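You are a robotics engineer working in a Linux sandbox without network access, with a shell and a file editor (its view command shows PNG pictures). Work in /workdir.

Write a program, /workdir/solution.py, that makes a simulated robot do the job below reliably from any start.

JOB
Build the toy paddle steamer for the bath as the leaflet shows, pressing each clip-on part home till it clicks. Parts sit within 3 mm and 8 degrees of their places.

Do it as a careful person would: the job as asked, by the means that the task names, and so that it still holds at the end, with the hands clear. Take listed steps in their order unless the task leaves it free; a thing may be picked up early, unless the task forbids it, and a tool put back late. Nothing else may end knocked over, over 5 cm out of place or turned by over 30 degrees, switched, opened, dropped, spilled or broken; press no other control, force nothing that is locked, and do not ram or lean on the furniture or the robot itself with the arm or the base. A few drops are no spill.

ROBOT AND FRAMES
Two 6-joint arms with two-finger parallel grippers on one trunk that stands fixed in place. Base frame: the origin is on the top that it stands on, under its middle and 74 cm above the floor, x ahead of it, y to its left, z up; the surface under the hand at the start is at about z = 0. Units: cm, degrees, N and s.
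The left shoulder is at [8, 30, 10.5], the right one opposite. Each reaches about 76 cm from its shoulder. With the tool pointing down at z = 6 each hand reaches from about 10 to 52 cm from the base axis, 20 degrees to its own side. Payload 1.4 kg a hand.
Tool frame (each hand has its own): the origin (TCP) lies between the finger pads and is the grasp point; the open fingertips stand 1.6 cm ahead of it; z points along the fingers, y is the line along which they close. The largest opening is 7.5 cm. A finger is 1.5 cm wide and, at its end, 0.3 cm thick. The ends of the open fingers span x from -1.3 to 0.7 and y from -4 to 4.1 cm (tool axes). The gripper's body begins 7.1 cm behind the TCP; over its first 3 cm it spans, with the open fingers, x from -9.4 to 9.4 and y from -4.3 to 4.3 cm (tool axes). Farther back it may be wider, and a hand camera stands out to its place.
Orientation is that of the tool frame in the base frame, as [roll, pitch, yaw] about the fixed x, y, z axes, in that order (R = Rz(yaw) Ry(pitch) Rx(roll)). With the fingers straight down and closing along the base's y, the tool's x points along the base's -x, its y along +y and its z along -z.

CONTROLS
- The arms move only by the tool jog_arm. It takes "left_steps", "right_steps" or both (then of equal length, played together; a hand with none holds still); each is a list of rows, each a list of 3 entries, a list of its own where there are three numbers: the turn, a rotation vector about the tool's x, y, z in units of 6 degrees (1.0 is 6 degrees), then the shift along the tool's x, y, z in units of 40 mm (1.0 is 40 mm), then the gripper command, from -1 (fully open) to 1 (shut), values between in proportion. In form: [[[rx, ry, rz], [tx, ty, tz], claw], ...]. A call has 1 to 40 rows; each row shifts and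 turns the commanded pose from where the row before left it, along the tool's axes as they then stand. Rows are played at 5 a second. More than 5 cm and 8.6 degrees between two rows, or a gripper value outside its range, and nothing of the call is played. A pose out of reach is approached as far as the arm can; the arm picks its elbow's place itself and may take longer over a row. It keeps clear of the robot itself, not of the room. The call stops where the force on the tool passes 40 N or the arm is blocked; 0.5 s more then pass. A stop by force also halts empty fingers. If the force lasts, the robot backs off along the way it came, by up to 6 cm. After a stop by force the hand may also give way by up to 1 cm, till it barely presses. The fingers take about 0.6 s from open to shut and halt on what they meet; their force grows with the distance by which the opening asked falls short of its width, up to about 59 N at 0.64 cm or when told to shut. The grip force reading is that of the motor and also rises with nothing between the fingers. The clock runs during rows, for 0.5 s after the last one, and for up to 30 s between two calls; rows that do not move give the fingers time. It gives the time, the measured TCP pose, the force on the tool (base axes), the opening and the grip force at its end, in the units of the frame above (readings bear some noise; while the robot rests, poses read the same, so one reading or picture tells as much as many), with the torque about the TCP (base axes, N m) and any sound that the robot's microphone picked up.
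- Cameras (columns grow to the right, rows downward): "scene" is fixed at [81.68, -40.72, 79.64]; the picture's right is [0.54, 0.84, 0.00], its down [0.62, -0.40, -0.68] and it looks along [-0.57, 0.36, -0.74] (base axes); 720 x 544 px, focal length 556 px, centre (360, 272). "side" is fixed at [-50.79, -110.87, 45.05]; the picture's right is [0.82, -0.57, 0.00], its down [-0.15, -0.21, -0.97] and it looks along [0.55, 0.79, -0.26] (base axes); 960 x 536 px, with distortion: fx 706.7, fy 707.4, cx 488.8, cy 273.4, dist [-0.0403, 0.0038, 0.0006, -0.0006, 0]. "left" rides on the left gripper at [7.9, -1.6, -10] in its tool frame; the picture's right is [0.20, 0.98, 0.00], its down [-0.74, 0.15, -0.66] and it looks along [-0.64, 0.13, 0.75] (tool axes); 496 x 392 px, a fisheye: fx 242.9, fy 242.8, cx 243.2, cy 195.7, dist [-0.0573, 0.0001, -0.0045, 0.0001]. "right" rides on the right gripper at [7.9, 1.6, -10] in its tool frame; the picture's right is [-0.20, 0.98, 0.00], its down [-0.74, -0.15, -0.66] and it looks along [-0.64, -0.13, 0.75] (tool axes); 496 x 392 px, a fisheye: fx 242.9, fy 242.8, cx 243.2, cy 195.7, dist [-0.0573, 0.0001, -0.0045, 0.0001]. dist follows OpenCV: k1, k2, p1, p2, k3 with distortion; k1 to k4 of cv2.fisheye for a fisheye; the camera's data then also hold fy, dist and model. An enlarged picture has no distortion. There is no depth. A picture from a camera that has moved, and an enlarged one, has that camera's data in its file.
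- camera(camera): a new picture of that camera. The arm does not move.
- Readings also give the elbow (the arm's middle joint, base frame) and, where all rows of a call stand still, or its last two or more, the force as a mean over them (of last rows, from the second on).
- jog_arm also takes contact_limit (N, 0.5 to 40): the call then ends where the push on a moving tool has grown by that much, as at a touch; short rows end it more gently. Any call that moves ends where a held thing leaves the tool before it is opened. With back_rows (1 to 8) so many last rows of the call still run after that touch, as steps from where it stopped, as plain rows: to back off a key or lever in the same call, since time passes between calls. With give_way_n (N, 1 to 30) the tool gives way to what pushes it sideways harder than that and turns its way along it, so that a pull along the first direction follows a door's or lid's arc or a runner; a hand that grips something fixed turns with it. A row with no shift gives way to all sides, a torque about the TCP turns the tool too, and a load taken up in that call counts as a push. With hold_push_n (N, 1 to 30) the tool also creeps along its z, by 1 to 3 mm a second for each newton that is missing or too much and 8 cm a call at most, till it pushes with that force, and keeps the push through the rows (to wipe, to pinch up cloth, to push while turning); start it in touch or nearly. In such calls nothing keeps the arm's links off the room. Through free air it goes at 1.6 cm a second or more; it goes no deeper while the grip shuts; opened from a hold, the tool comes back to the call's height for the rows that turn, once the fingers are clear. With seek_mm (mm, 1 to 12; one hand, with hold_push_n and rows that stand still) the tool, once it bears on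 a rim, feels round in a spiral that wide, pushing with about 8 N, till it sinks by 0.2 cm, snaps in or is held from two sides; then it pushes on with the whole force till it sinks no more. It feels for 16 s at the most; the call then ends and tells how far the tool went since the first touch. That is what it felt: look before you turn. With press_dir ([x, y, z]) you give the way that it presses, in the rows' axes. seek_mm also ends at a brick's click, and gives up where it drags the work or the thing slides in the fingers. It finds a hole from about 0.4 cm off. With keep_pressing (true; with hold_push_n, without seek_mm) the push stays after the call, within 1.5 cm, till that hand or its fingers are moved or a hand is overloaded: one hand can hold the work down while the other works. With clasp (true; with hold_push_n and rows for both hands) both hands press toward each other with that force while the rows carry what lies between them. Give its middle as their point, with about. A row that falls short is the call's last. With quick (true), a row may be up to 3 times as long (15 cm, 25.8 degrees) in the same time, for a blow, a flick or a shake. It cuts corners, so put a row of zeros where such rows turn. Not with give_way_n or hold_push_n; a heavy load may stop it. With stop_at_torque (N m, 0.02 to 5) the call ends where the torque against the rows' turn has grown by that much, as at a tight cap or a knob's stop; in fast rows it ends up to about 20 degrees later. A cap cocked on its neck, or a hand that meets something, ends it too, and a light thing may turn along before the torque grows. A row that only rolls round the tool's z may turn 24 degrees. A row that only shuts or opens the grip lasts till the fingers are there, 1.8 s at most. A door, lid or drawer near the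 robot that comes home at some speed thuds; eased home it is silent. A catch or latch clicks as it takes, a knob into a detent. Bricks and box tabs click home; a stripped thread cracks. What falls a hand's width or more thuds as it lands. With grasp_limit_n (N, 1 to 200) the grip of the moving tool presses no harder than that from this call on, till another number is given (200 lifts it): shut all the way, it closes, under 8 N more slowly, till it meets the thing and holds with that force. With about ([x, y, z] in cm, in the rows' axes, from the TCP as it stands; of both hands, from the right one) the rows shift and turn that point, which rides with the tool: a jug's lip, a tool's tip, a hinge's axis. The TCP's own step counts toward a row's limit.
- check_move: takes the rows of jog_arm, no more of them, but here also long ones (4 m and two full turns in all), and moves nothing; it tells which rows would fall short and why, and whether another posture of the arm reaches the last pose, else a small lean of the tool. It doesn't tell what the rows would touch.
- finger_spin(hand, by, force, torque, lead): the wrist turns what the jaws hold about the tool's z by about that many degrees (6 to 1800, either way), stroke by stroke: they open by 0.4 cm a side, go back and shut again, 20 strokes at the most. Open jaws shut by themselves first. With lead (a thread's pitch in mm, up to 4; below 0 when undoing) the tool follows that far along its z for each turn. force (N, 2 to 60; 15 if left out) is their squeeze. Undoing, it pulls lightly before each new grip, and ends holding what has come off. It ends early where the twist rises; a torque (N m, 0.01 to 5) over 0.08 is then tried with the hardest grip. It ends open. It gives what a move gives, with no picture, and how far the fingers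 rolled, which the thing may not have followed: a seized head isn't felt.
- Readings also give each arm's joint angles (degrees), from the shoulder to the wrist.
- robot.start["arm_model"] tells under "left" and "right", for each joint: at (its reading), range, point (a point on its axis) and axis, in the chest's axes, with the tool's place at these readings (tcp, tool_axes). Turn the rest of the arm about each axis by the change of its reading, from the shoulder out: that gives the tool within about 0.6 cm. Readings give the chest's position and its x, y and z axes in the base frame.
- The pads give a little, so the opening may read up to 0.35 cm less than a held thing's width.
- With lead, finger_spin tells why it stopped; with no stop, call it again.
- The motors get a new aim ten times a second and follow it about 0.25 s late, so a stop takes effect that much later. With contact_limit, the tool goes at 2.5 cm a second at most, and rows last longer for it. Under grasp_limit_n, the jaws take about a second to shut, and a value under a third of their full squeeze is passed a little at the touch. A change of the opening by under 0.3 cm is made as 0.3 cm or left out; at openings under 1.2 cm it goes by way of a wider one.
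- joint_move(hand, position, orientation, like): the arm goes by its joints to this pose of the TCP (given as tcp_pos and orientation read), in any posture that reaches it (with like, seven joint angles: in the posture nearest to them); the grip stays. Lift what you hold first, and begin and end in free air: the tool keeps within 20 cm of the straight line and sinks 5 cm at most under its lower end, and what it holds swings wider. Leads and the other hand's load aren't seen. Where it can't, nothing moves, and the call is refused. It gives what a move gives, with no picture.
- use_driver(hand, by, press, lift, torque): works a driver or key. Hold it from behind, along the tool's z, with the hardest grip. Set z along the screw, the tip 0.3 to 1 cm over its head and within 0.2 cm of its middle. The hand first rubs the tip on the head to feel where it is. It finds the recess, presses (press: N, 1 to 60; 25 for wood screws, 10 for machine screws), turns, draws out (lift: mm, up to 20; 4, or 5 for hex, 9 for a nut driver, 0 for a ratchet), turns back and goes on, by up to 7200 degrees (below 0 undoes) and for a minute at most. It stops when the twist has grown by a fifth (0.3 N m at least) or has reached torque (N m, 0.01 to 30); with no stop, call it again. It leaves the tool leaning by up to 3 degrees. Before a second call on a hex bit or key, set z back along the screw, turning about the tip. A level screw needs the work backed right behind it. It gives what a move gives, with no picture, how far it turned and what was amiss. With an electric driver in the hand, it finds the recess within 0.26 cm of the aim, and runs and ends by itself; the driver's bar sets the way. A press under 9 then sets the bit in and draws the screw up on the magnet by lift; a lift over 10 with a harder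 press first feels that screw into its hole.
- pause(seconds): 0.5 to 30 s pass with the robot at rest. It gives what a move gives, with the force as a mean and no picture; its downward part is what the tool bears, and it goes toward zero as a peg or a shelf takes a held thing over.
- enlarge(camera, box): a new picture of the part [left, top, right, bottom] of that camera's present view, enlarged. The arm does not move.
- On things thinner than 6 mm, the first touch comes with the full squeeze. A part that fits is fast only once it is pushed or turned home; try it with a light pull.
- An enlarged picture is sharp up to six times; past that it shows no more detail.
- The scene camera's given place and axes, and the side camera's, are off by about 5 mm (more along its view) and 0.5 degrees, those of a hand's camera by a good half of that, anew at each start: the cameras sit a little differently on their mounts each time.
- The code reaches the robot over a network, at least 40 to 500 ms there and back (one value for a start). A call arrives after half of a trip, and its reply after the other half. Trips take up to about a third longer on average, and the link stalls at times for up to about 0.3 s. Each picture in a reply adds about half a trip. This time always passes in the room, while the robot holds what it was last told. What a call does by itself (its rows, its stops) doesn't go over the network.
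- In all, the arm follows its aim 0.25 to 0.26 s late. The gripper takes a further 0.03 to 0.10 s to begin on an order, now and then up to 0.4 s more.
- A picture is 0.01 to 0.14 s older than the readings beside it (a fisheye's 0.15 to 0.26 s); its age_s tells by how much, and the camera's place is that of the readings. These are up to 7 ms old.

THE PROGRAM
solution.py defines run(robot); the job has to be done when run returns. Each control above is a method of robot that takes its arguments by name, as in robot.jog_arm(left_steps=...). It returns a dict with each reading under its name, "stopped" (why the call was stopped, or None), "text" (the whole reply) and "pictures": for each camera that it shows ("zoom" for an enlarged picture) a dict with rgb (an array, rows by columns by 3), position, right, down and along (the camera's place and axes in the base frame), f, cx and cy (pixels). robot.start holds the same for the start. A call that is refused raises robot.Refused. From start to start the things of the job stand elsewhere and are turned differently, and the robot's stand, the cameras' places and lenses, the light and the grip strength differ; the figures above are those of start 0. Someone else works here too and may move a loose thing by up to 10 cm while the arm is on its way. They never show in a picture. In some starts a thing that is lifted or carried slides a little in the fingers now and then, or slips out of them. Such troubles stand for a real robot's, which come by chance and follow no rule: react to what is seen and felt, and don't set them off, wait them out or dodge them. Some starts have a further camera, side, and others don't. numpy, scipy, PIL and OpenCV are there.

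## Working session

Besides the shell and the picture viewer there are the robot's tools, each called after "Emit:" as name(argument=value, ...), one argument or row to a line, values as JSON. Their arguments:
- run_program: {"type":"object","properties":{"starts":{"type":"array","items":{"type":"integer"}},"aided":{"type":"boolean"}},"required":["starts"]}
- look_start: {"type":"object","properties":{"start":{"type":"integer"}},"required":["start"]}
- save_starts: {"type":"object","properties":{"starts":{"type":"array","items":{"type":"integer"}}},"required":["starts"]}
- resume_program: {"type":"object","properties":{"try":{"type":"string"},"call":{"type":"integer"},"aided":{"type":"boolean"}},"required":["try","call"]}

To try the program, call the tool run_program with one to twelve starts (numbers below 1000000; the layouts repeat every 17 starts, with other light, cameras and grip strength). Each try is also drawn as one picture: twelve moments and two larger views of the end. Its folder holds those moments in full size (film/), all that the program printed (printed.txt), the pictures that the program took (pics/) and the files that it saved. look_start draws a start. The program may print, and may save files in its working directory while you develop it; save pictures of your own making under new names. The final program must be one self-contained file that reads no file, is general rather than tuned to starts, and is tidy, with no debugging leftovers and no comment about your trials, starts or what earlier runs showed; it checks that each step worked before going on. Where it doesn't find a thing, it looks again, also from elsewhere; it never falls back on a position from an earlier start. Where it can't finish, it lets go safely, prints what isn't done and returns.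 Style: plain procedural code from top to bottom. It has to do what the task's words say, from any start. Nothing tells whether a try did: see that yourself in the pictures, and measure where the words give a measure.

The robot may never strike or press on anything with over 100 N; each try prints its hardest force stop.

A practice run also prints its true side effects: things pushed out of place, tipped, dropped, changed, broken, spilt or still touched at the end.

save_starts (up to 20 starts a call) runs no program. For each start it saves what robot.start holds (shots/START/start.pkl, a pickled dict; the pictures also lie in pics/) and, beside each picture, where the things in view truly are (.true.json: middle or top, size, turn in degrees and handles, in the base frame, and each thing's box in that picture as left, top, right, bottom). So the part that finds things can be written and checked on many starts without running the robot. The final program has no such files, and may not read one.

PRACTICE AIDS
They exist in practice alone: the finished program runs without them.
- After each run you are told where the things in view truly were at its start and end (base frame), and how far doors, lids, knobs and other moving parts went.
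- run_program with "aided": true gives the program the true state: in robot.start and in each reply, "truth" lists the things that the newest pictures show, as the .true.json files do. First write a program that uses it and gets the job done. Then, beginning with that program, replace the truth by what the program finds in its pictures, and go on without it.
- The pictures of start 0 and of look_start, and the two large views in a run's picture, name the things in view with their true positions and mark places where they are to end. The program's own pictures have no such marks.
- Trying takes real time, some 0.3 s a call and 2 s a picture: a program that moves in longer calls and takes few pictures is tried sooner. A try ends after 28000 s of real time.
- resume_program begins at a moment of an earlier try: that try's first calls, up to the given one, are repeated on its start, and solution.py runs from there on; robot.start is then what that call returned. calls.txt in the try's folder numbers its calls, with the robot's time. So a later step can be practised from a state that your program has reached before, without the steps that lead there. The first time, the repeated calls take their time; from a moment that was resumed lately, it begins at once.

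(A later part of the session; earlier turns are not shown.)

```bash
cd /workdir && cat p/00_head.py p/40_arm.py p/45_room.py
```

```text
"""Builds the toy paddle steamer with two arms, guided by models of its parts that are fitted to camera pictures.

Lengths are in cm and angles in degrees. A pose is a 4x4 matrix. The boat's frame has x toward the bow and z up.
"""
import os
import time
from functools import cache

for _name in ("OPENBLAS_NUM_THREADS", "OMP_NUM_THREADS"):
    os.environ.setdefault(_name, "1")

import cv2
import numpy as np
from scipy.spatial import ConvexHull
from scipy.spatial.transform import Rotation

cv2.setNumThreads(1)


# ---------------------------------------------------------------- poses

def rx(a):
    c, s = np.cos(np.radians(a)), np.sin(np.radians(a))
    return np.array([[1, 0, 0], [0, c, -s], [0, s, c]])


def ry(a):
    c, s = np.cos(np.radians(a)), np.sin(np.radians(a))
    return np.array([[c, 0, s], [0, 1, 0], [-s, 0, c]])


def rz(a):
    c, s = np.cos(np.radians(a)), np.sin(np.radians(a))
    return np.array([[c, -s, 0], [s, c, 0], [0, 0, 1]])


def pose(R=None, p=(0, 0, 0)):
    T = np.eye(4)
    if R is not None:
        T[:3, :3] = R
    T[:3, 3] = p
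    return T


def shift(x, y, z):
    return pose(None, (x, y, z))


def inv(T):
    return pose(T[:3, :3].T, -T[:3, :3].T @ T[:3, 3])


def apply(T, points):
    return np.asarray(points, float) @ T[:3, :3].T + T[:3, 3]


def rot(vector):
    return Rotation.from_rotvec(vector).as_matrix()


def rotvec(R):
    return Rotation.from_matrix(R).as_rotvec()


def angle(R):
    return np.degrees(np.arccos(np.clip((np.trace(R[:3, :3]) - 1) / 2, -1, 1)))


def norm(v):
    return np.linalg.norm(v, axis=-1)


def unit(v):
    return np.asarray(v, float) / np.maximum(norm(v), 1e-12)[..., None]


def turn_between(a, b):
    """The smallest rotation that takes direction a to direction b."""
    axis = np.cross(a, b)
    if norm(axis) < 1e-9:
        return np.eye(3) if np.dot(a, b) > 0 else rot(np.pi * unit(np.cross(a, [0.6, 0.7, 0.4])))
    return rot(unit(axis) * np.arctan2(norm(axis), np.dot(a, b)))


def nudge(T, d, pivot):
    """T turned by the rotation vector d[:3] about the point pivot, and shifted by d[3:]."""
    R = rot(d[:3])
    return pose(R, pivot - R @ pivot + d[3:]) @ T


def difference(T, T0, local):
    """The turn and the shift of the body's point local that lead from T0 to T."""
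    return np.r_[rotvec(T[:3, :3] @ T0[:3, :3].T), apply(T, local) - apply(T0, local)]


# ---------------------------------------------------------------- the arms

# A posture holds the angles of the base, shoulder and elbow and of the wrist's pitch, sway and roll.
SIDE = dict(left=1, right=-1)
LOWEST = np.array([-140, -80, -70, -87, -87, -117])
HIGHEST = np.array([140, 115, 82, 87, 87, 117])
LINKS = np.array([(0, 0, 0), (2, 0, 0), (0, 0, 26.4), (24.5, 0, 6), (7.4, 0, 0), (0, 0, 0)])
AXES = (2, 1, 1, 1, 2, 0)
TOOL = pose(ry(90), (16.63, 0, -4.4))
WIDEST = 7.5

# The errors of an arm's readings: joint offsets, the shoulder's pose, a part that passes as the arm moves on,
# and the pose of the camera's mount about the fingertips. Turns are in radians.
OFFSETS, FOOT, PASSING, MOUNT = (slice(k, k + 6) for k in range(0, 24, 6))
DOUBT = np.r_[[0.04] * 6, [0.01] * 3, 2.5, 2.5, 0.2, [0.0035] * 3, [0.11] * 3, [0.006] * 3, [0.05] * 3]


def chain(q):
    """The frames of the six joints and of the tool, seen from the shoulder, for one posture or many."""
    q, T, frames = np.radians(q), HERE, []
    for j, axis in enumerate(AXES):
        a, b = (axis + 1) % 3, (axis + 2) % 3
        M = np.zeros(q.shape[:-1] + (4, 4)) + pose(None, LINKS[j])
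        M[..., a, a] = M[..., b, b] = np.cos(q[..., j])
        M[..., b, a] = np.sin(q[..., j])
        M[..., a, b] = -M[..., b, a]
        T = T @ M
        frames.append(T)
    return np.stack(frames + [T @ TOOL], -3)


def solve(T):
    """The postures that put the tool at the poses T, seen from the shoulder; they pass a limit where none does."""
    R = T[..., :3, :3] @ TOOL[:3, :3].T
    x, y, z = np.moveaxis(T[..., :3, 3] - R @ TOOL[:3, 3], -1, 0)
    base = np.arctan2(y, x)
    c, s = np.cos(base)[..., None], np.sin(base)[..., None]
    ahead, aside = c * R[..., 0, :] + s * R[..., 1, :], c * R[..., 1, :] - s * R[..., 0, :]
    pitch = np.arctan2(-R[..., 2, 0], ahead[..., 0])
    u, v = np.hypot(x, y) - LINKS[1, 0] - LINKS[4, 0] * np.cos(pitch), z + LINKS[4, 0] * np.sin(pitch)
    upper, lower, far = norm(LINKS[2]), norm(LINKS[3]), np.hypot(u, v)
    shoulder = np.arctan2(u, v) - np.arccos(np.clip((upper ** 2 + far ** 2 - lower ** 2) / (2 * upper * far), -1, 1))
    forearm = (np.arctan2(upper * np.cos(shoulder) - v, u - upper * np.sin(shoulder))
               + np.arctan2(LINKS[3, 2], LINKS[3, 0]))
    return np.degrees(np.stack([base, shoulder, forearm - shoulder, pitch - forearm,
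                                np.arcsin(np.clip(aside[..., 0], -1, 1)),
                                np.arctan2(-aside[..., 2], aside[..., 1])], -1))


def own_side(arm, q):
    """A posture of the left arm, mirrored if the arm is the right one."""
    return q * np.array([SIDE[arm["hand"]], 1, 1, 1, SIDE[arm["hand"]], SIDE[arm["hand"]]], float)


def leeway(q):
    """How far the postures lie inside the joints' limits."""
    return np.minimum(q - LOWEST, HIGHEST - q).min(-1)


def slip(d):
    return pose(rot(d[:3]), d[3:])


def tool_reading(hand, reply):
    R = Rotation.from_euler("xyz", reply[hand + "_orientation"], degrees=True).as_matrix()
    return pose(R, reply[hand + "_tcp_pos"])


def make_arm(world, robot, hand):
    lens = robot.start["pictures"][hand]
    arm = dict(world=world, robot=robot, hand=hand, shoulder=shift(6, 30 * SIDE[hand], 10.5), errors=np.zeros(24),
               doubt=np.diag(DOUBT ** 2), lens=lens, held=None, located=False, adrift=False, opening=WIDEST,
               camera=inv(tool_reading(hand, robot.start)) @ given_camera(lens))
    read(arm, robot.start)
    arm["aim"] = arm["q"]
    return arm


def read(arm, reply):
    """Takes in the readings of a reply."""
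    hand = arm["hand"]
    q = solve(inv(arm["shoulder"]) @ tool_reading(hand, reply))
    keep = np.ones(24)
    keep[PASSING] = np.exp(-norm(q - arm.get("q", q)) / 10)
    arm["errors"] = arm["errors"] * keep
    arm["doubt"] = arm["doubt"] * np.outer(keep, keep) + np.diag((1 - keep ** 2) * DOUBT ** 2)
    arm.update(q=q, gap=reply[hand + "_finger_gap"], force=np.array(reply[hand + "_wrist_force"]), reply=reply,
               moved=True)
    for sound in ("snap", "pop"):
        arm["world"][sound] += sound in str(reply.get("heard"))


def frames_of(arm, q=None, errors=None):
    """Where the joints and the tool truly are, at the present posture or at others."""
    errors = arm["errors"] if errors is None else errors
    frames = arm["shoulder"] @ slip(errors[FOOT]) @ chain((arm["q"] if q is None else q) + np.degrees(errors[OFFSETS]))
    frames[..., 6, :, :] = frames[..., 6, :, :] @ slip(errors[PASSING])
    return frames


def tool(arm, q=None):
    return frames_of(arm, q)[..., 6, :, :]


def mount(arm, errors=None):
    """The camera's pose in the tool's frame."""
    return slip((arm["errors"] if errors is None else errors)[MOUNT]) @ arm["camera"]


def posture(arm, T):
    """The joint readings at which the tool truly is at the poses T."""
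    errors = arm["errors"]
    return (solve(inv(arm["shoulder"] @ slip(errors[FOOT])) @ T @ inv(slip(errors[PASSING])))
            - np.degrees(errors[OFFSETS]))


def jacobian(arm, point, q=None):
    """How a point that rides with the tool moves, in cm for each radian of each joint."""
    frames = frames_of(arm, q)[..., :6, :, :]
    axes = np.stack([frames[..., j, :3, axis] for j, axis in enumerate(AXES)], -2)
    return np.swapaxes(np.cross(axes, point[..., None, :] - frames[..., :3, 3]), -1, -2)


def between(a, b, cm, degrees):
    """Postures from just after a up to b, so close that the tool shifts and turns by no more than this."""
    T = chain(np.linspace(a, b, 9))[:, 6]
    turn = np.degrees(norm(rotvec(np.swapaxes(T[:-1, :3, :3], 1, 2) @ T[1:, :3, :3])))
    count = int(np.ceil(8.2 * max(norm(np.diff(T[:, :3, 3], axis=0)).max() / cm, turn.max() / degrees, 0.01)))
    return np.linspace(a, b, count + 1)[1:]


def rows_for(path, opening):
    """The rows that lead the tool from the first posture through the others."""
    T = chain(np.array(path))[:, 6]
    return [[(np.degrees(rotvec(D[:3, :3])) / 6).tolist(), (D[:3, 3] / 4).tolist(), 1 - 2 * opening / WIDEST]
            for D in (inv(a) @ b for a, b in zip(T, T[1:]))]


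def jog(arm, postures, opening=None, cm=4.0, degrees=8.0, rest=1, **options):
    """Leads the arm's command through the postures, then holds it for rest rows. Tells whether it got there."""
    arm["opening"] = arm["opening"] if opening is None else float(np.clip(opening, 0, WIDEST))
    path = [arm["aim"]]
    for q in postures:
        path.extend(between(path[-1], np.clip(q, LOWEST, HIGHEST), cm, degrees))
    rows = rows_for(path + [path[-1]] * rest, arm["opening"])
    for k in range(0, len(rows), 40):
        read(arm, arm["robot"].jog_arm(**{arm["hand"] + "_steps": rows[k:k + 40]}, **options))
        if arm["reply"]["stopped"] or "out of reach" in arm["reply"]["text"]:
            arm.update(aim=arm["q"], adrift=True)
            return False
    arm["aim"] = path[-1]
    return True


def steady(arm):
    """Sends the arm to the pose that it is meant to have, since a move that is cut short leaves its command unknown."""
    q = np.clip(arm["aim"], LOWEST + 1, HIGHEST - 1)
    T = arm["shoulder"] @ chain(q)[6]
    turn = Rotation.from_matrix(T[:3, :3]).as_euler("xyz", degrees=True)
    try:
        read(arm, arm["robot"].joint_move(hand=arm["hand"], position=T[:3, 3].tolist(), orientation=turn.tolist(),
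                                          like=list(arm["reply"][arm["hand"] + "_joint angles"])))
    except arm["robot"].Refused:
        return
    arm.update(aim=arm["q"] if arm["reply"]["stopped"] else q, adrift=bool(arm["reply"]["stopped"]))


# ---------------------------------------------------------------- keeping clear of things

CELL = 0.2
RINGS = np.array([0, 1, 2, 3, 5, 7, 9, 11, 14, 17, 20, 25, 32])
CORNER, CELLS = np.array([-30.0, -85.0]), (525, 850)


@cache
def skin(kind):
    """Points close together all over a shape, but for the board's great flat faces."""
    shape, chance = SHAPES[kind], np.random.default_rng(0)
    faces = np.repeat(shape["F"], np.ceil(shape["area"] * (shape["area"] < 300) / 0.007).astype(int), 0)
    points = (shape["V"][faces] * chance.dirichlet([1, 1, 1], len(faces))[:, :, None]).sum(1)
    return chance.permutation(np.vstack([points, shape["V"]]))


def cells(corner, shape, points):
    ij = np.clip(((points[..., :2] - corner) / CELL).astype(int), 0, np.array(shape[:2]) - 1)
    return ij[..., 0], ij[..., 1]


def pile(corner, heights, points):
    np.maximum.at(heights, cells(corner, heights.shape, points), points[:, 2].astype(np.float32))


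def make_field(corner, heights):
    """For each cell of a height map, the greatest heights within rings of growing size."""
    layers = [heights]
    for k in range(1, RINGS[-1] + 1):
        heights = cv2.dilate(heights, cv2.getStructuringElement(cv2.MORPH_CROSS if k % 2 else cv2.MORPH_RECT, (3, 3)))
        if k in RINGS:
            layers.append(heights)
    return dict(corner=corner, layers=np.stack(layers, -1))


def clearance(field, centres, radii):
    """The least gap between each set of balls and the things of the field."""
    above = centres[..., 2:].astype(np.float32) - field["layers"][cells(field["corner"], field["layers"].shape, centres)]
    across = (np.r_[0, RINGS[:-1] + 0.5] * CELL).astype(np.float32)
    distance = np.sqrt((np.maximum(above, 0) ** 2 + across ** 2).min(-1)) + np.minimum(above[..., 0], 0)
    return (np.minimum(distance, RINGS[-1] * CELL) - radii).min(-1)


def fixed_heights(world):
    """The height map of the table with the board, the leaflet's stand and the robot's own feet."""
    boat, xy = world["boat"], CORNER + CELL * (np.moveaxis(np.indices(CELLS), 0, -1) + 0.5)
    x, y = np.moveaxis((xy - boat[:2, 3]) @ boat[:2, :2], -1, 0)
    low, high = SHAPES["board"]["V"].min(0), SHAPES["board"]["V"].max(0)
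    heights = np.where((x > low[0]) & (x < high[0]) & (y > low[1]) & (y < high[1]), BOARD_TOP, 0).astype(np.float32)
    pile(CORNER, heights, apply(boat, skin("board")))
    leaflet = (np.abs(x + 0.5) < 22) & (y > 11.1)
    heights[leaflet] = np.minimum(1.75 * (y[leaflet] - 11), 28)
    left, right = (frames_of(arm)[0, :2, 3] for arm in world["arms"].values())
    across = unit(left - right)
    xy = (xy - (left + right) / 2) @ np.array([(across[1], -across[0]), across]).T + (6, 0)
    for side in SIDE.values():
        heights[(np.abs(xy - (6, 30 * side)) < (4.2, 10.2)).all(-1)] = 2
        heights[norm(xy - (6, 30 * side)) < 6.5] = 14
    heights[norm(xy) < 6.5] = 5
    heights[(np.abs(xy + (10, 0)) < (13.5, 3.5)).all(-1)] = 99
    return heights


def room(world, without=None, step=None):
    """The field of all that stands on the table, but for one part; with a step, as it will be when that is due."""
    heights = world["ground"].copy()
    earlier = LEAFLET[:LEAFLET.index(step)] if step else []
    for kind, T in ([(s["kind"], seat_of(world, s)) for s in earlier]
                    + [(part["kind"], part["T"]) for part in world["parts"] if part is not without]):
        if T is not None:
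            pile(CORNER, heights, apply(T, skin(kind)))
    return make_field(CORNER, heights)


def own_field(kind, T, floor):
    """The field of one part alone, on a floor of this height."""
    reach = SHAPES[kind]["radius"] + 7
    corner = apply(T, SHAPES[kind]["middle"])[:2] - reach
    heights = np.full((int(2 * reach / CELL),) * 2, floor, np.float32)
    pile(corner, heights, apply(T, skin(kind)))
    return make_field(corner, heights)


def hand_balls():
    """Balls that fill the hand, fingertips first: x, y, z, radius and the share of the opening that they move by."""
    balls = []
    for below in (0.12, 0.45, 0.85, 1.35, 2.0, 2.8, 3.7, 4.8, 6.0, 7.2):
        z = FINGER[0, 0] - below
        back, front, inner, outer = (np.interp(-z, -FINGER[:, 0], column) for column in FINGER[:, 1:].T)
        r = (outer - inner) / 2
        for x in np.linspace(back + r, front - r, int(np.clip((front - back) / (4 * r) + 1.5, 4, 5))):
            balls += [(x, side * (inner + r), z, r, side / 2) for side in (1, -1)]
    balls += [(-8.9, side * 1.3, -6.6, 1.2, side / 2) for side in (1, -1)]
    balls += [(x, y, -7.7, 1.8, 0) for x in (-8.3, -5.5, -2.7, 0.1) for y in (-3, -1, 1, 3)]
    balls += [(-4.4, 0, z, 3.6, 0) for z in (-11, -14.5)]
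    balls += [(x, y, z, r, 0) for x, z, r in ((8.8, -11.2, 2.1), (5.5, -12.5, 1.2), (2, -12.5, 1.2)) for y in (-1.5, 1.5)]
    return np.array(balls)


HAND = hand_balls()


def hand_clearance(field, T, opening, balls=HAND):
    """The clearance of the hand at each of the poses T."""
    if len(T) > 1000:
        halves = zip(np.array_split(T, 2), np.array_split(np.broadcast_to(opening, len(T)), 2))
        return np.concatenate([hand_clearance(field, *half, balls) for half in halves])
    local = balls[:, :3] + np.multiply.outer(np.multiply.outer(opening, balls[:, 4]), [0, 1, 0])
    return clearance(field, local @ np.swapaxes(T[:, :3, :3], 1, 2) + T[:, None, :3, 3], balls[:, 3])


def arm_clearance(field, frames):
    """The clearance of the forearm and wrist from the field, and of the hand from its own upper arm."""
    shoulder, elbow, wrist, hand = (frames[:, j, None, :3, 3] for j in (1, 2, 3, 4))
    balls = np.concatenate([elbow + np.linspace(0, 1, 5)[:, None] * (wrist - elbow), hand], 1)
    T = frames[:, 6]
    ends = np.array([(9, 0, -11), (0, 0, 0), (-8, 0, -7)]) @ np.swapaxes(T[:, :3, :3], 1, 2) + T[:, None, :3, 3]
    share = np.clip(((ends - shoulder) * (elbow - shoulder)).sum(-1, keepdims=True) / norm(LINKS[2]) ** 2, 0, 1)
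    return np.minimum(clearance(field, balls, 4.8), norm(ends - shoulder - share * (elbow - shoulder)).min(1) - 7)


def clearance_at(arm, field, q, opening):
    """The clearance of the arm and of what it holds, at each of the postures q."""
    frames = frames_of(arm, q)
    T = frames[:, 6]
    gap = np.minimum(hand_clearance(field, T, opening), arm_clearance(field, frames))
    if arm["held"]:
        kind = arm["held"]["kind"]
        points = apply(arm["held"]["grip"], skin(kind)[:int(80 * SHAPES[kind]["radius"])])
        gap = np.minimum(gap, clearance(field, points @ np.swapaxes(T[:, :3, :3], 1, 2) + T[:, None, :3, 3], 0.1))
    return gap


def raised(arm, q, height):
    """A posture near q with the tool higher by about this much; the tool leans outward where it has to."""
    for lean in (0, 1, 2, 3):
        T = shift(0, 0, height) @ tool(arm, q)
        T[:3, :3] = rot(-np.radians(lean * height) * frames_of(arm, q)[1, :3, 1]) @ T[:3, :3]
        if leeway(posture(arm, T)) > 0:
            return posture(arm, T)
    return q - [0, 1.3 * height, 0, 0, 0, 0]


def clear_way(field, arm, goal, opening, high):
    """The first of some ever higher ways to a posture that keeps clear of everything, else the roomiest."""
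    start, width = arm["aim"], arm["gap"] if arm["held"] else max(arm["gap"], opening or 0)
    ends = chain(np.array([start, goal]))[:, 6, :3, 3]
    room_at_ends = clearance_at(arm, field, np.array([start, goal]), width)
    ways = [[goal]] + [[raised(arm, start, a), raised(arm, goal, b), goal] for a, b in
                       ((2, 2), (5, 2), (2, 5), (5, 5), (10, 5), (5, 10), (10, 10), (16, 16))]
    ways += [[raised(arm, start, h), np.r_[start[0], bent, 0, start[5]], np.r_[goal[0], bent, 0, goal[5]],
              raised(arm, goal, h), goal] for bent in ((-15, 15, 45), (0, -10, 45)) for h in (5, 12)]
    tried = []
    for way in ways[8:] if high else ways:
        q = np.vstack([between(a, b, 0.8, 3) for a, b in zip([start] + way, way)])
        away = norm(chain(q)[:, 6, None, :3, 3] - ends)
        needed = np.minimum(1.2 if arm["located"] else 1.5, (room_at_ends - 0.3 + 0.25 * away).min(1))
        tried.append(((clearance_at(arm, field, q, width) - needed).min(), way))
        if tried[-1][0] >= -0.01:
            break
    note("travel", arm["hand"], goal, len(tried), "short %.2f" % max(t[0] for t in tried))  #DEV
    return max(tried, key=lambda t: t[0])[1]


def travel(world, arm, goal, opening=None):
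    """Takes the arm to a posture, by a high way if a low one is barred. Tells whether it got there."""
    for high in (False, True) if leeway(goal) > -1 else ():
        if arm["adrift"]:
            steady(arm)
        if jog(arm, clear_way(room(world, arm["held"]), arm, goal, opening, high), opening):
            return True
        note("TRAVEL CUT SHORT", arm["q"], goal)  #DEV
        jog(arm, [raised(arm, arm["aim"], 3)])
    return False


def allowed(arm, goal):
    """Asks the robot whether the arm may come down to a pose of the tool without meeting the robot itself."""
    q = posture(arm, goal)
    path = [arm["aim"], *between(arm["aim"], raised(arm, q, 12), 10, 25), raised(arm, q, 6), raised(arm, q, 3), q]
    try:
        text = arm["robot"].check_move(**{arm["hand"] + "_steps": rows_for(path, arm["opening"])})["text"]
    except arm["robot"].Refused:
        return True
    note("   allowed?", text)  #DEV
    return f" {len(path) - 1} (row" not in text
```

```bash
cd /workdir && cat p/65_hold.py p/70_seat.py
```

```text
# ---------------------------------------------------------------- taking a part and setting it down

# The joints' stiffness in N cm for each radian, and turns that take up the play of those that a descent leaves alone.
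STIFFNESS = np.array([28000, 28000, 25000, 930, 930, 930])
PLAY = np.array([0.7, 0, 0, 0, -1.3, 1.3])


def come_down(arm, goal, opening=None):
    """Brings the tool down onto a pose nearby with the play of each joint taken up the same way every time."""
    q = posture(arm, goal) + arm["lag"]
    high = raised(arm, q, RUN_UP)
    if jog(arm, [high + PLAY, high + PLAY, high, *np.linspace(high, q, 5)[1:]], opening, cm=1.5, degrees=4):
        arm["lag"] += np.clip(arm["aim"] - arm["q"] - arm["lag"], -3, 3) * (0.6 if arm["lag"].any() else 1)


def bear(arm, goal, point=None, push=None, cm=0.3):
    """Commands the tool to a pose, and beyond it so far that it pushes on a point with this force."""
    q = posture(arm, goal)
    give = 0 if push is None else np.degrees(jacobian(arm, point, q).T @ push / STIFFNESS)
    return jog(arm, [q + arm["lag"] + give], cm=cm, degrees=5 * cm, rest=0)


def feel_down(arm, goal, lowest, step=0.3):
    """Lowers the tool toward a pose, to this height above it at most. Tells whether it came to bear on something."""
    free, height = [min(arm["force"][2], 3), 1], tool(arm)[2, 3] - goal[2, 3]
    while height > lowest + 0.02:
        height = max(height - step, lowest)
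        arrived = bear(arm, shift(0, 0, height) @ goal)
        off = tool(arm)[:3, 3] - goal[:3, 3]
        note("      down %.2f" % height, off, arm["force"])  #DEV
        if not arrived or arm["force"][2] > np.mean(free) + 3 or off[2] > height + 0.45:
            return True
        free.append(arm["force"][2])
    return False


def rise_by(arm, height):
    """Lifts the tool straight up."""
    steps = int(np.ceil(height / 1.5))
    return jog(arm, [raised(arm, arm["aim"], height * (k + 1) / steps) for k in range(steps)], cm=1.5, rest=0)


def clear_height(kind, T, hand):
    """How far the hand has to rise from its pose till the fingertips are above the part."""
    return np.clip(apply(T, SHAPES[kind]["V"])[:, 2].max() - apply(hand, HAND[:8, :3])[:, 2].min(), 0.6, 5) + 0.4


def roomy(field, hand, width, least):
    """An opening that leaves room round a part of this width: generous, unless the fingers would then touch something."""
    openings = np.minimum(width + np.linspace(2.2, least, 5), WIDEST)
    gaps = hand_clearance(field, np.array([hand] * 5), openings)
    return openings[np.argmax(np.minimum(gaps, 0.5) + 0.25 * (openings - width))]


def distrust(move):
    """Makes the grasps like this move's dearer."""
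    part, G = move["part"], grasps(move["part"]["kind"])[0]
    like = np.exp(((G[:, :3, :3] * move["grasp"][:3, :3]).sum((1, 2)) - 3) / 0.1)
    part["failed"] = part["failed"] + np.outer([2 if arm is move["arm"] else 1 for arm in move["arms"]], like)


def reach_for(world, move):
    """Brings the open fingers round a part, guided by the camera. Gives the part's pose, or nothing if that fails."""
    part, arm, width = move["part"], move["arm"], move["width"]
    kind, planned, goal = part["kind"], part["T"], move["start"] @ move["grasp"]
    over = clear_height(kind, planned, goal)
    make_way(world, arm)
    if not allowed(arm, goal) or not travel(world, arm, raised(arm, posture(arm, goal), over + 2.0), width + 2.5):
        return distrust(move)
    arm["lag"] = np.zeros(6)
    look_round(world, arm, middle_of(kind, planned), part)
    field = room(world, part)
    for k in range(5):
        seen = look_at(world, arm, part, 0.3 if k else 0.8)
        if part["T"] is None or not alike(kind, part["T"], planned, 1.0, 10):
            return None
        goal = nearest_twin(kind, part["T"], move["start"]) @ move["grasp"]
        opening = roomy(field, goal, width, ROOM_TO_TAKE)
        gap = hand_clearance(field, goal[None], np.array([opening]))[0]
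        above = tool(arm, raised(arm, posture(arm, goal), over))
        off = norm(difference(tool(arm), above, np.zeros(3))[3:5])
        note("   off", difference(tool(arm), above, np.zeros(3))[3:], "gap %.2f" % gap, "spare %.1f" % (opening - width), seen)  #DEV
        if k and off < 0.1 + 0.08 * (opening - width) + 0.15 * max(k - 2, 0) and gap > -0.2:
            break
        if k == 4 or gap < -0.2 or leeway(posture(arm, goal)) < -0.5:
            return distrust(move)
        come_down(arm, above, opening)
    if over > 1.2:
        jog(arm, [raised(arm, posture(arm, goal), h) + arm["lag"] for h in np.linspace(over, 0.8, 4)[1:]], cm=0.6, rest=0)
    if feel_down(arm, goal, 0, 0.45) and tool(arm)[2, 3] > goal[2, 3] + 0.55:
        note("BLOCKED on the way down")  #DEV
        rise_by(arm, over + 1)
        look_at(world, arm, part, 0.8)
        return distrust(move)
    if tool(arm)[2, 3] > goal[2, 3] + 0.1 and arm["force"][2] < 4:
        bear(arm, shift(0, 0, goal[2, 3] - tool(arm)[2, 3]) @ goal)
    note("at grasp", difference(tool(arm), goal, np.zeros(3))[3:], arm["force"])  #DEV
    return goal @ inv(move["grasp"])


def take(world, move):
    """Picks a part up as planned. Tells whether it is in the hand; if not, its pose is renewed or forgotten."""
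    part, arm, width, bite = move["part"], move["arm"], move["width"], move["grasp"]
    T = reach_for(world, move)
    if T is None:
        return False
    grip = inv(tool(arm)) @ T
    jog(arm, [], width - 0.25, rest=2)
    jog(arm, [], 0, rest=2)
    note("closed", "gap %.2f width %.2f" % (arm["gap"], width), arm["reply"][arm["hand"] + "_gripper_force"], arm["force"])  #DEV
    point, line = apply(grip, bite[:3, 3]), grip[:3, :3] @ bite[:3, 1]
    grip = nudge(grip, np.r_[rotvec(turn_between(line, [0, np.sign(line[1]), 0])), 0, -point[1], 0], point)
    part.update(T=None, grip=grip, taken=middle_of(part["kind"], grip), width=width)
    part["bite"] = bite  #DEV
    arm["held"] = part
    if abs(arm["gap"] - width) < 0.5:
        rise_by(arm, 2.5)
        if still_held(world, arm):
            note("grip off plan", np.degrees(difference(part["grip"], inv(bite), SHAPES[part["kind"]]["middle"])[:3]), difference(part["grip"], inv(bite), SHAPES[part["kind"]]["middle"])[3:])  #DEV
            return True
    else:
        let_go(world, arm)
        look_at(world, arm, part, 0.8)
    distrust(move)
    return False


def dropped(arm):
    """Tells whether the fingers have closed on nothing; the part that they held is then forgotten."""
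    part = arm["held"]
    if part and arm["gap"] < 0.4 * part["width"] - 0.05:
        note("DROPPED", part["kind"])  #DEV
        arm["held"] = None
        lose(part, tool(arm) @ part.pop("grip"))
    return arm["held"] is None


def still_held(world, arm):
    """Tells whether the part is in the hand, and renews its pose there."""
    if arm["held"] and look_in_hand(world, arm):
        arm["held"]["width"] = min(arm["held"]["width"], arm["gap"] + 0.35)
    return not dropped(arm)


def let_go(world, arm):
    """Opens the fingers and lifts them off the part."""
    part, field = arm["held"], room(world)
    part["T"], arm["held"] = tool(arm) @ part.pop("grip"), None
    jog(arm, [], roomy(field, tool(arm), max(part["width"], arm["gap"]), ROOM_TO_LEAVE), rest=3)
    rise_by(arm, clear_height(part["kind"], part["T"], tool(arm)) + 0.8)


def holding(arm, end, height=0):
    """The tool's pose at which the held part is this high above the pose end."""
    return shift(0, 0, height) @ end @ inv(arm["held"]["grip"])


def held_off(arm, end):
    """The turn and the shift by which the held part lies off the pose end."""
    return difference(tool(arm) @ arm["held"]["grip"], end, np.zeros(3))


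def suited(world, move, end):
    """The twin of the pose end that suits the grip as it really is, and whether the hand has room there."""
    arm, step, kind = move["arm"], move["step"], move["part"]["kind"]
    ends = end @ twins(kind)
    if kind in ROUND or kind == "shaft":
        spins = [pose(rot(np.radians(a) * np.eye(3)[1 if kind == "shaft" else 2])) for a in range(-14, 15, 2)]
        ends = (ends[:, None] @ np.array(spins)).reshape(-1, 4, 4)
    tools, field = ends @ inv(arm["held"]["grip"]), room(world)
    turn = np.sqrt(np.maximum(3 - (tools[:, :3, :3] * (end @ move["grasp"])[:3, :3]).sum((1, 2)), 0))
    gap = np.minimum(hand_clearance(field, tools, np.full(len(ends), move["width"] + ROOM_TO_LEAVE)), 0.3)
    above = shift(0, 0, step["entry"] + HOVER if step else 1) @ tools
    free = np.minimum(leeway(posture(arm, tools)), leeway(posture(arm, above)))
    k = np.argmin(turn - 3 * gap - 0.15 * np.minimum(free, 3) + 9 * ((gap < -0.15) | (free < -0.5)))
    note("   suited turn %.2f gap %.2f free %.1f" % (turn[k], gap[k], free[k]))  #DEV
    return ends[k], gap[k] > -0.15 and free[k] > -0.5


def set_down(world, move, end, anyhow=False):
    """Sets the held part down on the table or board, at the pose end. Tells whether the hand is empty."""
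    arm, part = move["arm"], move["part"]
    if not travel(world, arm, raised(arm, posture(arm, holding(arm, end)), 2.8)):
        return dropped(arm)
    look_round(world, arm, end[:3, 3], part)
    if not still_held(world, arm):
        return True
    end, fits = suited(world, dict(move, step=None), end)
    if anyhow and not fits:
        end = move["start"] @ move["grasp"] @ part["grip"]
    elif not fits:
        return False
    arm["lag"] = np.zeros(6)
    come_down(arm, holding(arm, end, 1.0))
    if feel_down(arm, holding(arm, end), -1.2, 0.25):
        bear(arm, shift(0, 0, -0.1) @ tool(arm))
    if not dropped(arm):
        let_go(world, arm)
        look_at(world, arm, part, 0.5)
    return True


def put_back(world, move):
    """Sets the held part down on a free spot in a pose that the hand can give it, or else where it was taken."""
    arm, part, field = move["arm"], move["part"], room(world)
    kind = part["kind"]
    distrust(move)
    if dropped(arm):
        return
    ends = np.array([move["start"]] + [pose(rz(a), spot) @ rest @ twin for spot in free_spots(world, field, kind, None)
                                       for rest in rests(kind) for a in range(0, 360, 30) for twin in twins(kind)])
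    prices = hand_prices(arm, field, ends @ inv(part["grip"]), np.full(len(ends), move["width"] + ROOM_TO_LEAVE), 2)
    note("PUT BACK", kind, prices.min())  #DEV
    prices[0] += 9
    for k in np.argsort(prices)[:3]:
        if prices[k] < np.inf and set_down(world, dict(move, grasp=inv(part["grip"])), ends[k]):
            return
    if not set_down(world, move, move["start"] @ move["grasp"] @ part["grip"], True):
        let_go(world, arm)


# ---------------------------------------------------------------- putting a part on the boat

# The parts that clip on: the height of their tops, and the opening of the fingertips that press on them.
CLIPS = dict(mast=(9.19, 0), lantern=(3.9, 0), knob=(2.8, 0), cabin=(2.98, 0), guard=(2.98, 0), wheelhouse=(2.99, 0),
             funnel=(4.6, 1.45), roof=(1.5, 0), flag=(2.0, 0))
TIP = np.array([-0.05, 0, FINGER[0, 0]])

# The most that the wrist is asked to bear, in N cm, and how far the arm bends unread, in cm for each N.
WRIST_TORQUE, FLEX = 300, 0.021


def base_of(world, step):
    """The seated part that takes the step's part."""
    seat = seat_of(world, step)[:3, 3]
    return min((part for part in world["parts"] if part["seated"] and part["kind"] == step["onto"]),
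               key=lambda part: norm(part["T"][:3, 3] - seat))


def seek(arm):
    """Lets the tool feel round for the hole on whose rim it bears."""
    down = (inv(chain(arm["q"])[6]) @ chain(posture(arm, shift(0, 0, -0.3) @ tool(arm)))[6])[:3, 3]
    before = tool(arm)  #DEV
    jog(arm, [], rest=3, hold_push_n=9, seek_mm=4, press_dir=unit(down).tolist())
    note("   SEEK", (tool(arm) - before)[:3, 3], arm["force"], "tool z", tool(arm)[:3, 2])  #DEV
    arm.update(aim=arm["q"] + arm["lag"], adrift=True)


def next_aim(misses):
    """The offset from a seat that is likeliest to go in, after these offsets didn't."""
    grid = np.stack(np.meshgrid(*[np.linspace(-0.5, 0.5, 41)] * 2), -1).reshape(-1, 2)
    odds = np.exp(-0.5 * (norm(grid) / 0.17) ** 2)
    for miss in misses:
        odds *= 1 - 0.6 * np.exp(-0.5 * (norm(grid - miss) / 0.1) ** 2)
    return grid[odds.argmax()]


def line_up(world, arm, step, end, aim):
    """Hovers the held part over the pose end, offset by aim. Gives the pose under it, or nothing if it can't get there."""
    kind, entry, seen = step["kind"], step["entry"], shift(*aim) @ end
    point, reach = end[:3, 3] + entry * UP, 0 if kind in ROUND else 0.5 * SHAPES[kind]["radius"]
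    for k in range(7):
        come_down(arm, holding(arm, seen, entry + HOVER + 0.4 * (not arm["lag"].any())))
        if dropped(arm):
            return None
        seen = shift(*aim) @ look_at_boat(world, arm, base_of(world, step), point, max(8, SHAPES[kind]["radius"] + 4)) @ end
        off = held_off(arm, seen)
        note("   align", np.degrees(off[:3]), off[3:] - (entry + HOVER) * UP, arm["force"], arm["lag"])  #DEV
        if norm(off[3:5]) + reach * abs(off[2]) < 0.07 + 0.015 * k and off[5] > entry - 0.1:
            break
    return seen if norm(off[3:5]) < 0.5 else None


def press(world, arm, goal, point, forces, snaps):
    """Pushes on a point of the boat ever harder and then to and fro, till there is a snap. Tells whether there was one.

    The push aims inside the edge of the hull's bottom, so that it doesn't heel the boat over.
    """
    def height():
        return tool(arm)[2, 3] + FLEX * max(arm["force"][2], 0) - goal[2, 3]

    x, y, _ = apply(inv(world["boat"]), point)
    way, first = unit(apply(world["boat"], [x, np.clip(y, -3.8, 3.8), 0]) - point), height()
    pushes, low = [force * way for force in forces], first
    pushes += [pushes[-1] + 2 * rz(a)[0] for a in (0, 180, 90, 270) if forces[-1] > 12]
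    for push in pushes:
        if world["snap"] > snaps or low < first - 0.8 or not bear(arm, shift(0, 0, low) @ goal, point, push):
            break
        low = min(low, height() + 0.1)
        note("      press", norm(push), (tool(arm) - goal)[:3, 3], arm["force"], "low %.2f" % (low - first))  #DEV
    bear(arm, shift(0, 0, min(low, height()) - 0.05) @ goal, cm=0.5)
    return world["snap"] > snaps


def press_held(world, arm, end, snaps):
    """Presses the held part down on its seat, as hard as it needs and the wrist allows. Tells whether it snapped."""
    kind, point = arm["held"]["kind"], end[:3, 3]
    most = min(22 if kind in CLIPS else 10, WRIST_TORQUE / norm(jacobian(arm, point)[2, 3:]))
    return press(world, arm, holding(arm, end), point, np.linspace(most, 8, int(most / 4))[::-1], snaps)


def fit_on(world, move, end):
    """Feeds the held part onto its pin or into its socket, presses it down and lets go. Tells whether it went on.

    A part that is to be taken again is let go just above its seat, lest it clip on.
    """
    arm, part, step = move["arm"], move["part"], move["step"]
    entry, base, radius = step["entry"], base_of(world, step), max(8, SHAPES[part["kind"]]["radius"] + 4)
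    lowest, within = -0.8 if move["last"] else 0.4, max(0.55 * entry, entry - 0.35)

    def off_seat():
        look_in_hand(world, arm)
        return held_off(arm, look_at_boat(world, arm, base, end[:3, 3], radius, True) @ end)

    if not travel(world, arm, raised(arm, posture(arm, holding(arm, end)), entry + HOVER + RUN_UP + 0.5)):
        return False
    look_at_boat(world, arm, base, end[:3, 3], 20)
    arm["lag"], bias, misses, snaps = np.zeros(6), np.zeros(3), [], world["snap"]
    while len(misses) < 5 and still_held(world, arm):
        end, fits = suited(world, move, end)
        aim = bias + np.r_[next_aim([miss - bias[:2] for miss in misses]), 0]
        seen = line_up(world, arm, step, end, aim) if fits else None
        if seen is None:
            return False
        if entry < 1.5 or not feel_down(arm, holding(arm, seen), entry - 0.9):
            feel_down(arm, holding(arm, seen), lowest, 0.3 + 0.1 * (entry > 1.5))
        if dropped(arm):
            return False
        off = off_seat()
        note("   touch", np.degrees(off[:3]), off[3:], "entry", entry, "aim", aim, arm["force"])  #DEV
        if misses and move["last"] and world["snap"] == snaps and off[5] - bias[2] > within:
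            seek(arm)
            off = off_seat()
            note("   sought", np.degrees(off[:3]), off[3:], arm["force"])  #DEV
            seen[:2, 3] += held_off(arm, seen)[3:5]
        entered = off[5] - bias[2] < within and (part["kind"] in ROUND or abs(off[2]) < np.radians(4.5))
        if move["last"] and (entered or world["snap"] > snaps):
            part["fast"] = press_held(world, arm, seen, snaps)
            if dropped(arm):
                return False
            entered = part["fast"] or off_seat()[5] - bias[2] < 0.4
            note("   pressed", part["fast"], entered)  #DEV
        if entered:
            let_go(world, arm)
            part["T"] = end
            return True
        if abs(off[5] - entry) < 0.4:
            sight = end[:3, 3] + entry * UP - camera(arm)[:3, 3]
            bias += 0.6 * ((off[5] - entry) * sight / min(sight[2], -0.6 * norm(sight)) - bias)
        misses.append(off[3:5])
        note("MISS", part["kind"], len(misses), "bias", bias)  #DEV
        bear(arm, holding(arm, seen, entry + HOVER + 0.5), cm=0.6)
    return False


def seen_on(world, arm, part, seat):
    """Tells whether the hand's camera shows the part on its seat, and gives the pose that fits best, if one does."""
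    kind, shape, others = part["kind"], SHAPES[part["kind"]], jaws(arm) + bodies(world, part)
    point, axis = middle_of(kind, seat), seat[:3, 1 if kind == "shaft" else 2]
    sure = locate(world, arm, hand_view(arm, point, max(9, shape["radius"] + 4)), boat_marks(world, part), point)
    view = hand_view(arm, point, shape["radius"] + 1.5)
    keep("on_" + kind, view, others, kind=kind, expected=seat, tool=tool(arm))  #DEV
    free = refit(view, kind, seat, spread(4, 0.3), 0.4, others)
    prior = spread(1 + 14 * np.abs(axis), (0.02, 0.02, 0.1))
    near = max((fit([view], [(shape, HERE)], T, prior, 0.2, others, np.zeros(3), seat, 500)
                for T in [seat] + ([free["T"]] if free else [])), key=lambda r: r["support"])
    off = difference(nearest_twin(kind, near["T"], seat), seat, np.zeros(3))
    turn = np.degrees(norm(np.cross(off[:3], axis) if kind == "shaft" else off[:3]))
    colour = colour_match(view, shape, near["T"], others)[0]
    note("IS ON?", kind, "%.2f free %.2f colour %.2f" % (near["support"], free["support"] if free else 0, colour), np.degrees(off[:3]), off[3:], sure, part["fast"])  #DEV
    plain = near["support"] > free["support"] - 0.12 if free else near["support"] + colour > 0.8
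    return plain and norm(off[3:] / (0.3, 0.3, 0.4)) < (1 if sure else 1.5) and turn < 7, free and free["T"]


def is_on(world, arm, part, seat):
    """Tells whether the part is on its seat, by a second look if need be; if not, its pose is renewed or forgotten."""
    on, first = seen_on(world, arm, part, seat)
    if on or part["fast"]:
        return True
    arm = view_from_above(world, middle_of(part["kind"], seat), SHAPES[part["kind"]]["radius"])
    on, second = seen_on(world, arm, part, seat)
    if not on and (first is not None or second is not None):
        part.update(T=first if second is None else second, seated=False)
    elif not on:
        lose(part, seat)
    return on


def carry(world, move):
    """Makes one planned move of a part, which is marked as seated if that brought it home."""
    part, arm = move["part"], move["arm"]
    part["moves"] += 1
    if not take(world, move):
        return
    end, fits = suited(world, move, move["end"])
    if fits and not move["step"]:
        set_down(world, move, end)
    elif fits and fit_on(world, move, end):
        part["seated"] = is_on(world, arm, part, part["T"]) and move["last"]
    if arm["held"]:
        put_back(world, move)
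    if part["T"] is not None and not alike(part["kind"], part["T"], move["start"], 2, 20):
        part["failed"] = 0


def pointing(arm, point):
    """The turns of the tool in which an arm may point down at a place."""
    outward = np.degrees(np.arctan2(*(point - arm["shoulder"][:3, 3])[1::-1]))
    return [rz(outward) @ ry(90 - lean) @ rz(sway) @ rx(roll) @ TOOL[:3, :3]
            for lean in range(-24, 57, 4) for sway in (-10, 0, 10) for roll in range(-105, 106, 15)]


def pressing_poses(world, part, point, opening):
    """A few good poses of either hand for pressing on a point of a part with the fingertips, the best first."""
    field, options = room(world, part), []
    for arm in world["arms"].values():
        tools = np.array([pose(R, point - R @ TIP) for R in pointing(arm, point)])
        prices = (hand_prices(arm, field, tools, np.full(len(tools), opening), 2) + 2 * seating_prices(arm, tools, point)
                  + (3 + 20 * opening) * tools[:, 2, 1] ** 2)
        options += [(prices[k] + 0.1 * n, arm, tools[k]) for n, k in enumerate(np.argsort(prices)[:12:6])]
    return [option[1:] for option in sorted(options, key=lambda option: option[0]) if option[0] < np.inf]


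def press_home(world, part):
    """Presses on a seated part with the fingertips, in one way and then in another, till it snaps or is off its seat."""
    top, opening = CLIPS[part["kind"]]
    point = apply(part["T"], [1.2 * (part["kind"] == "cabin"), 0, top])
    for arm, goal in pressing_poses(world, part, point, opening)[:2]:
        note("press plan", part["kind"], arm["hand"], "tool z", goal[:3, 2], posture(arm, goal))  #DEV
        make_way(world, arm)
        if not travel(world, arm, raised(arm, posture(arm, goal), 2.5), opening):
            continue
        arm["lag"], snaps = np.zeros(6), world["snap"]
        seen = look_at_boat(world, arm, part, point, 20)
        for k in range(5):
            come_down(arm, shift(0, 0, 0.7) @ seen @ goal)
            seen = look_at_boat(world, arm, part, point, 8)
            off = norm((tool(arm) - seen @ goal)[:2, 3])
            note("   align", (tool(arm) - seen @ goal)[:3, 3])  #DEV
            if off < 0.1 + 0.02 * k:
                break
        if off < 0.3:
            goal = shift(*apply(seen, point) - point) @ goal
            feel_down(arm, goal, -0.7)
            part["fast"] = press(world, arm, goal, apply(goal, TIP), (12, 16, 20, 24, 28, 31), snaps)
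        rise_by(arm, 2.5)
        if not is_on(world, arm, part, part["T"]) or part["fast"]:
            return
```

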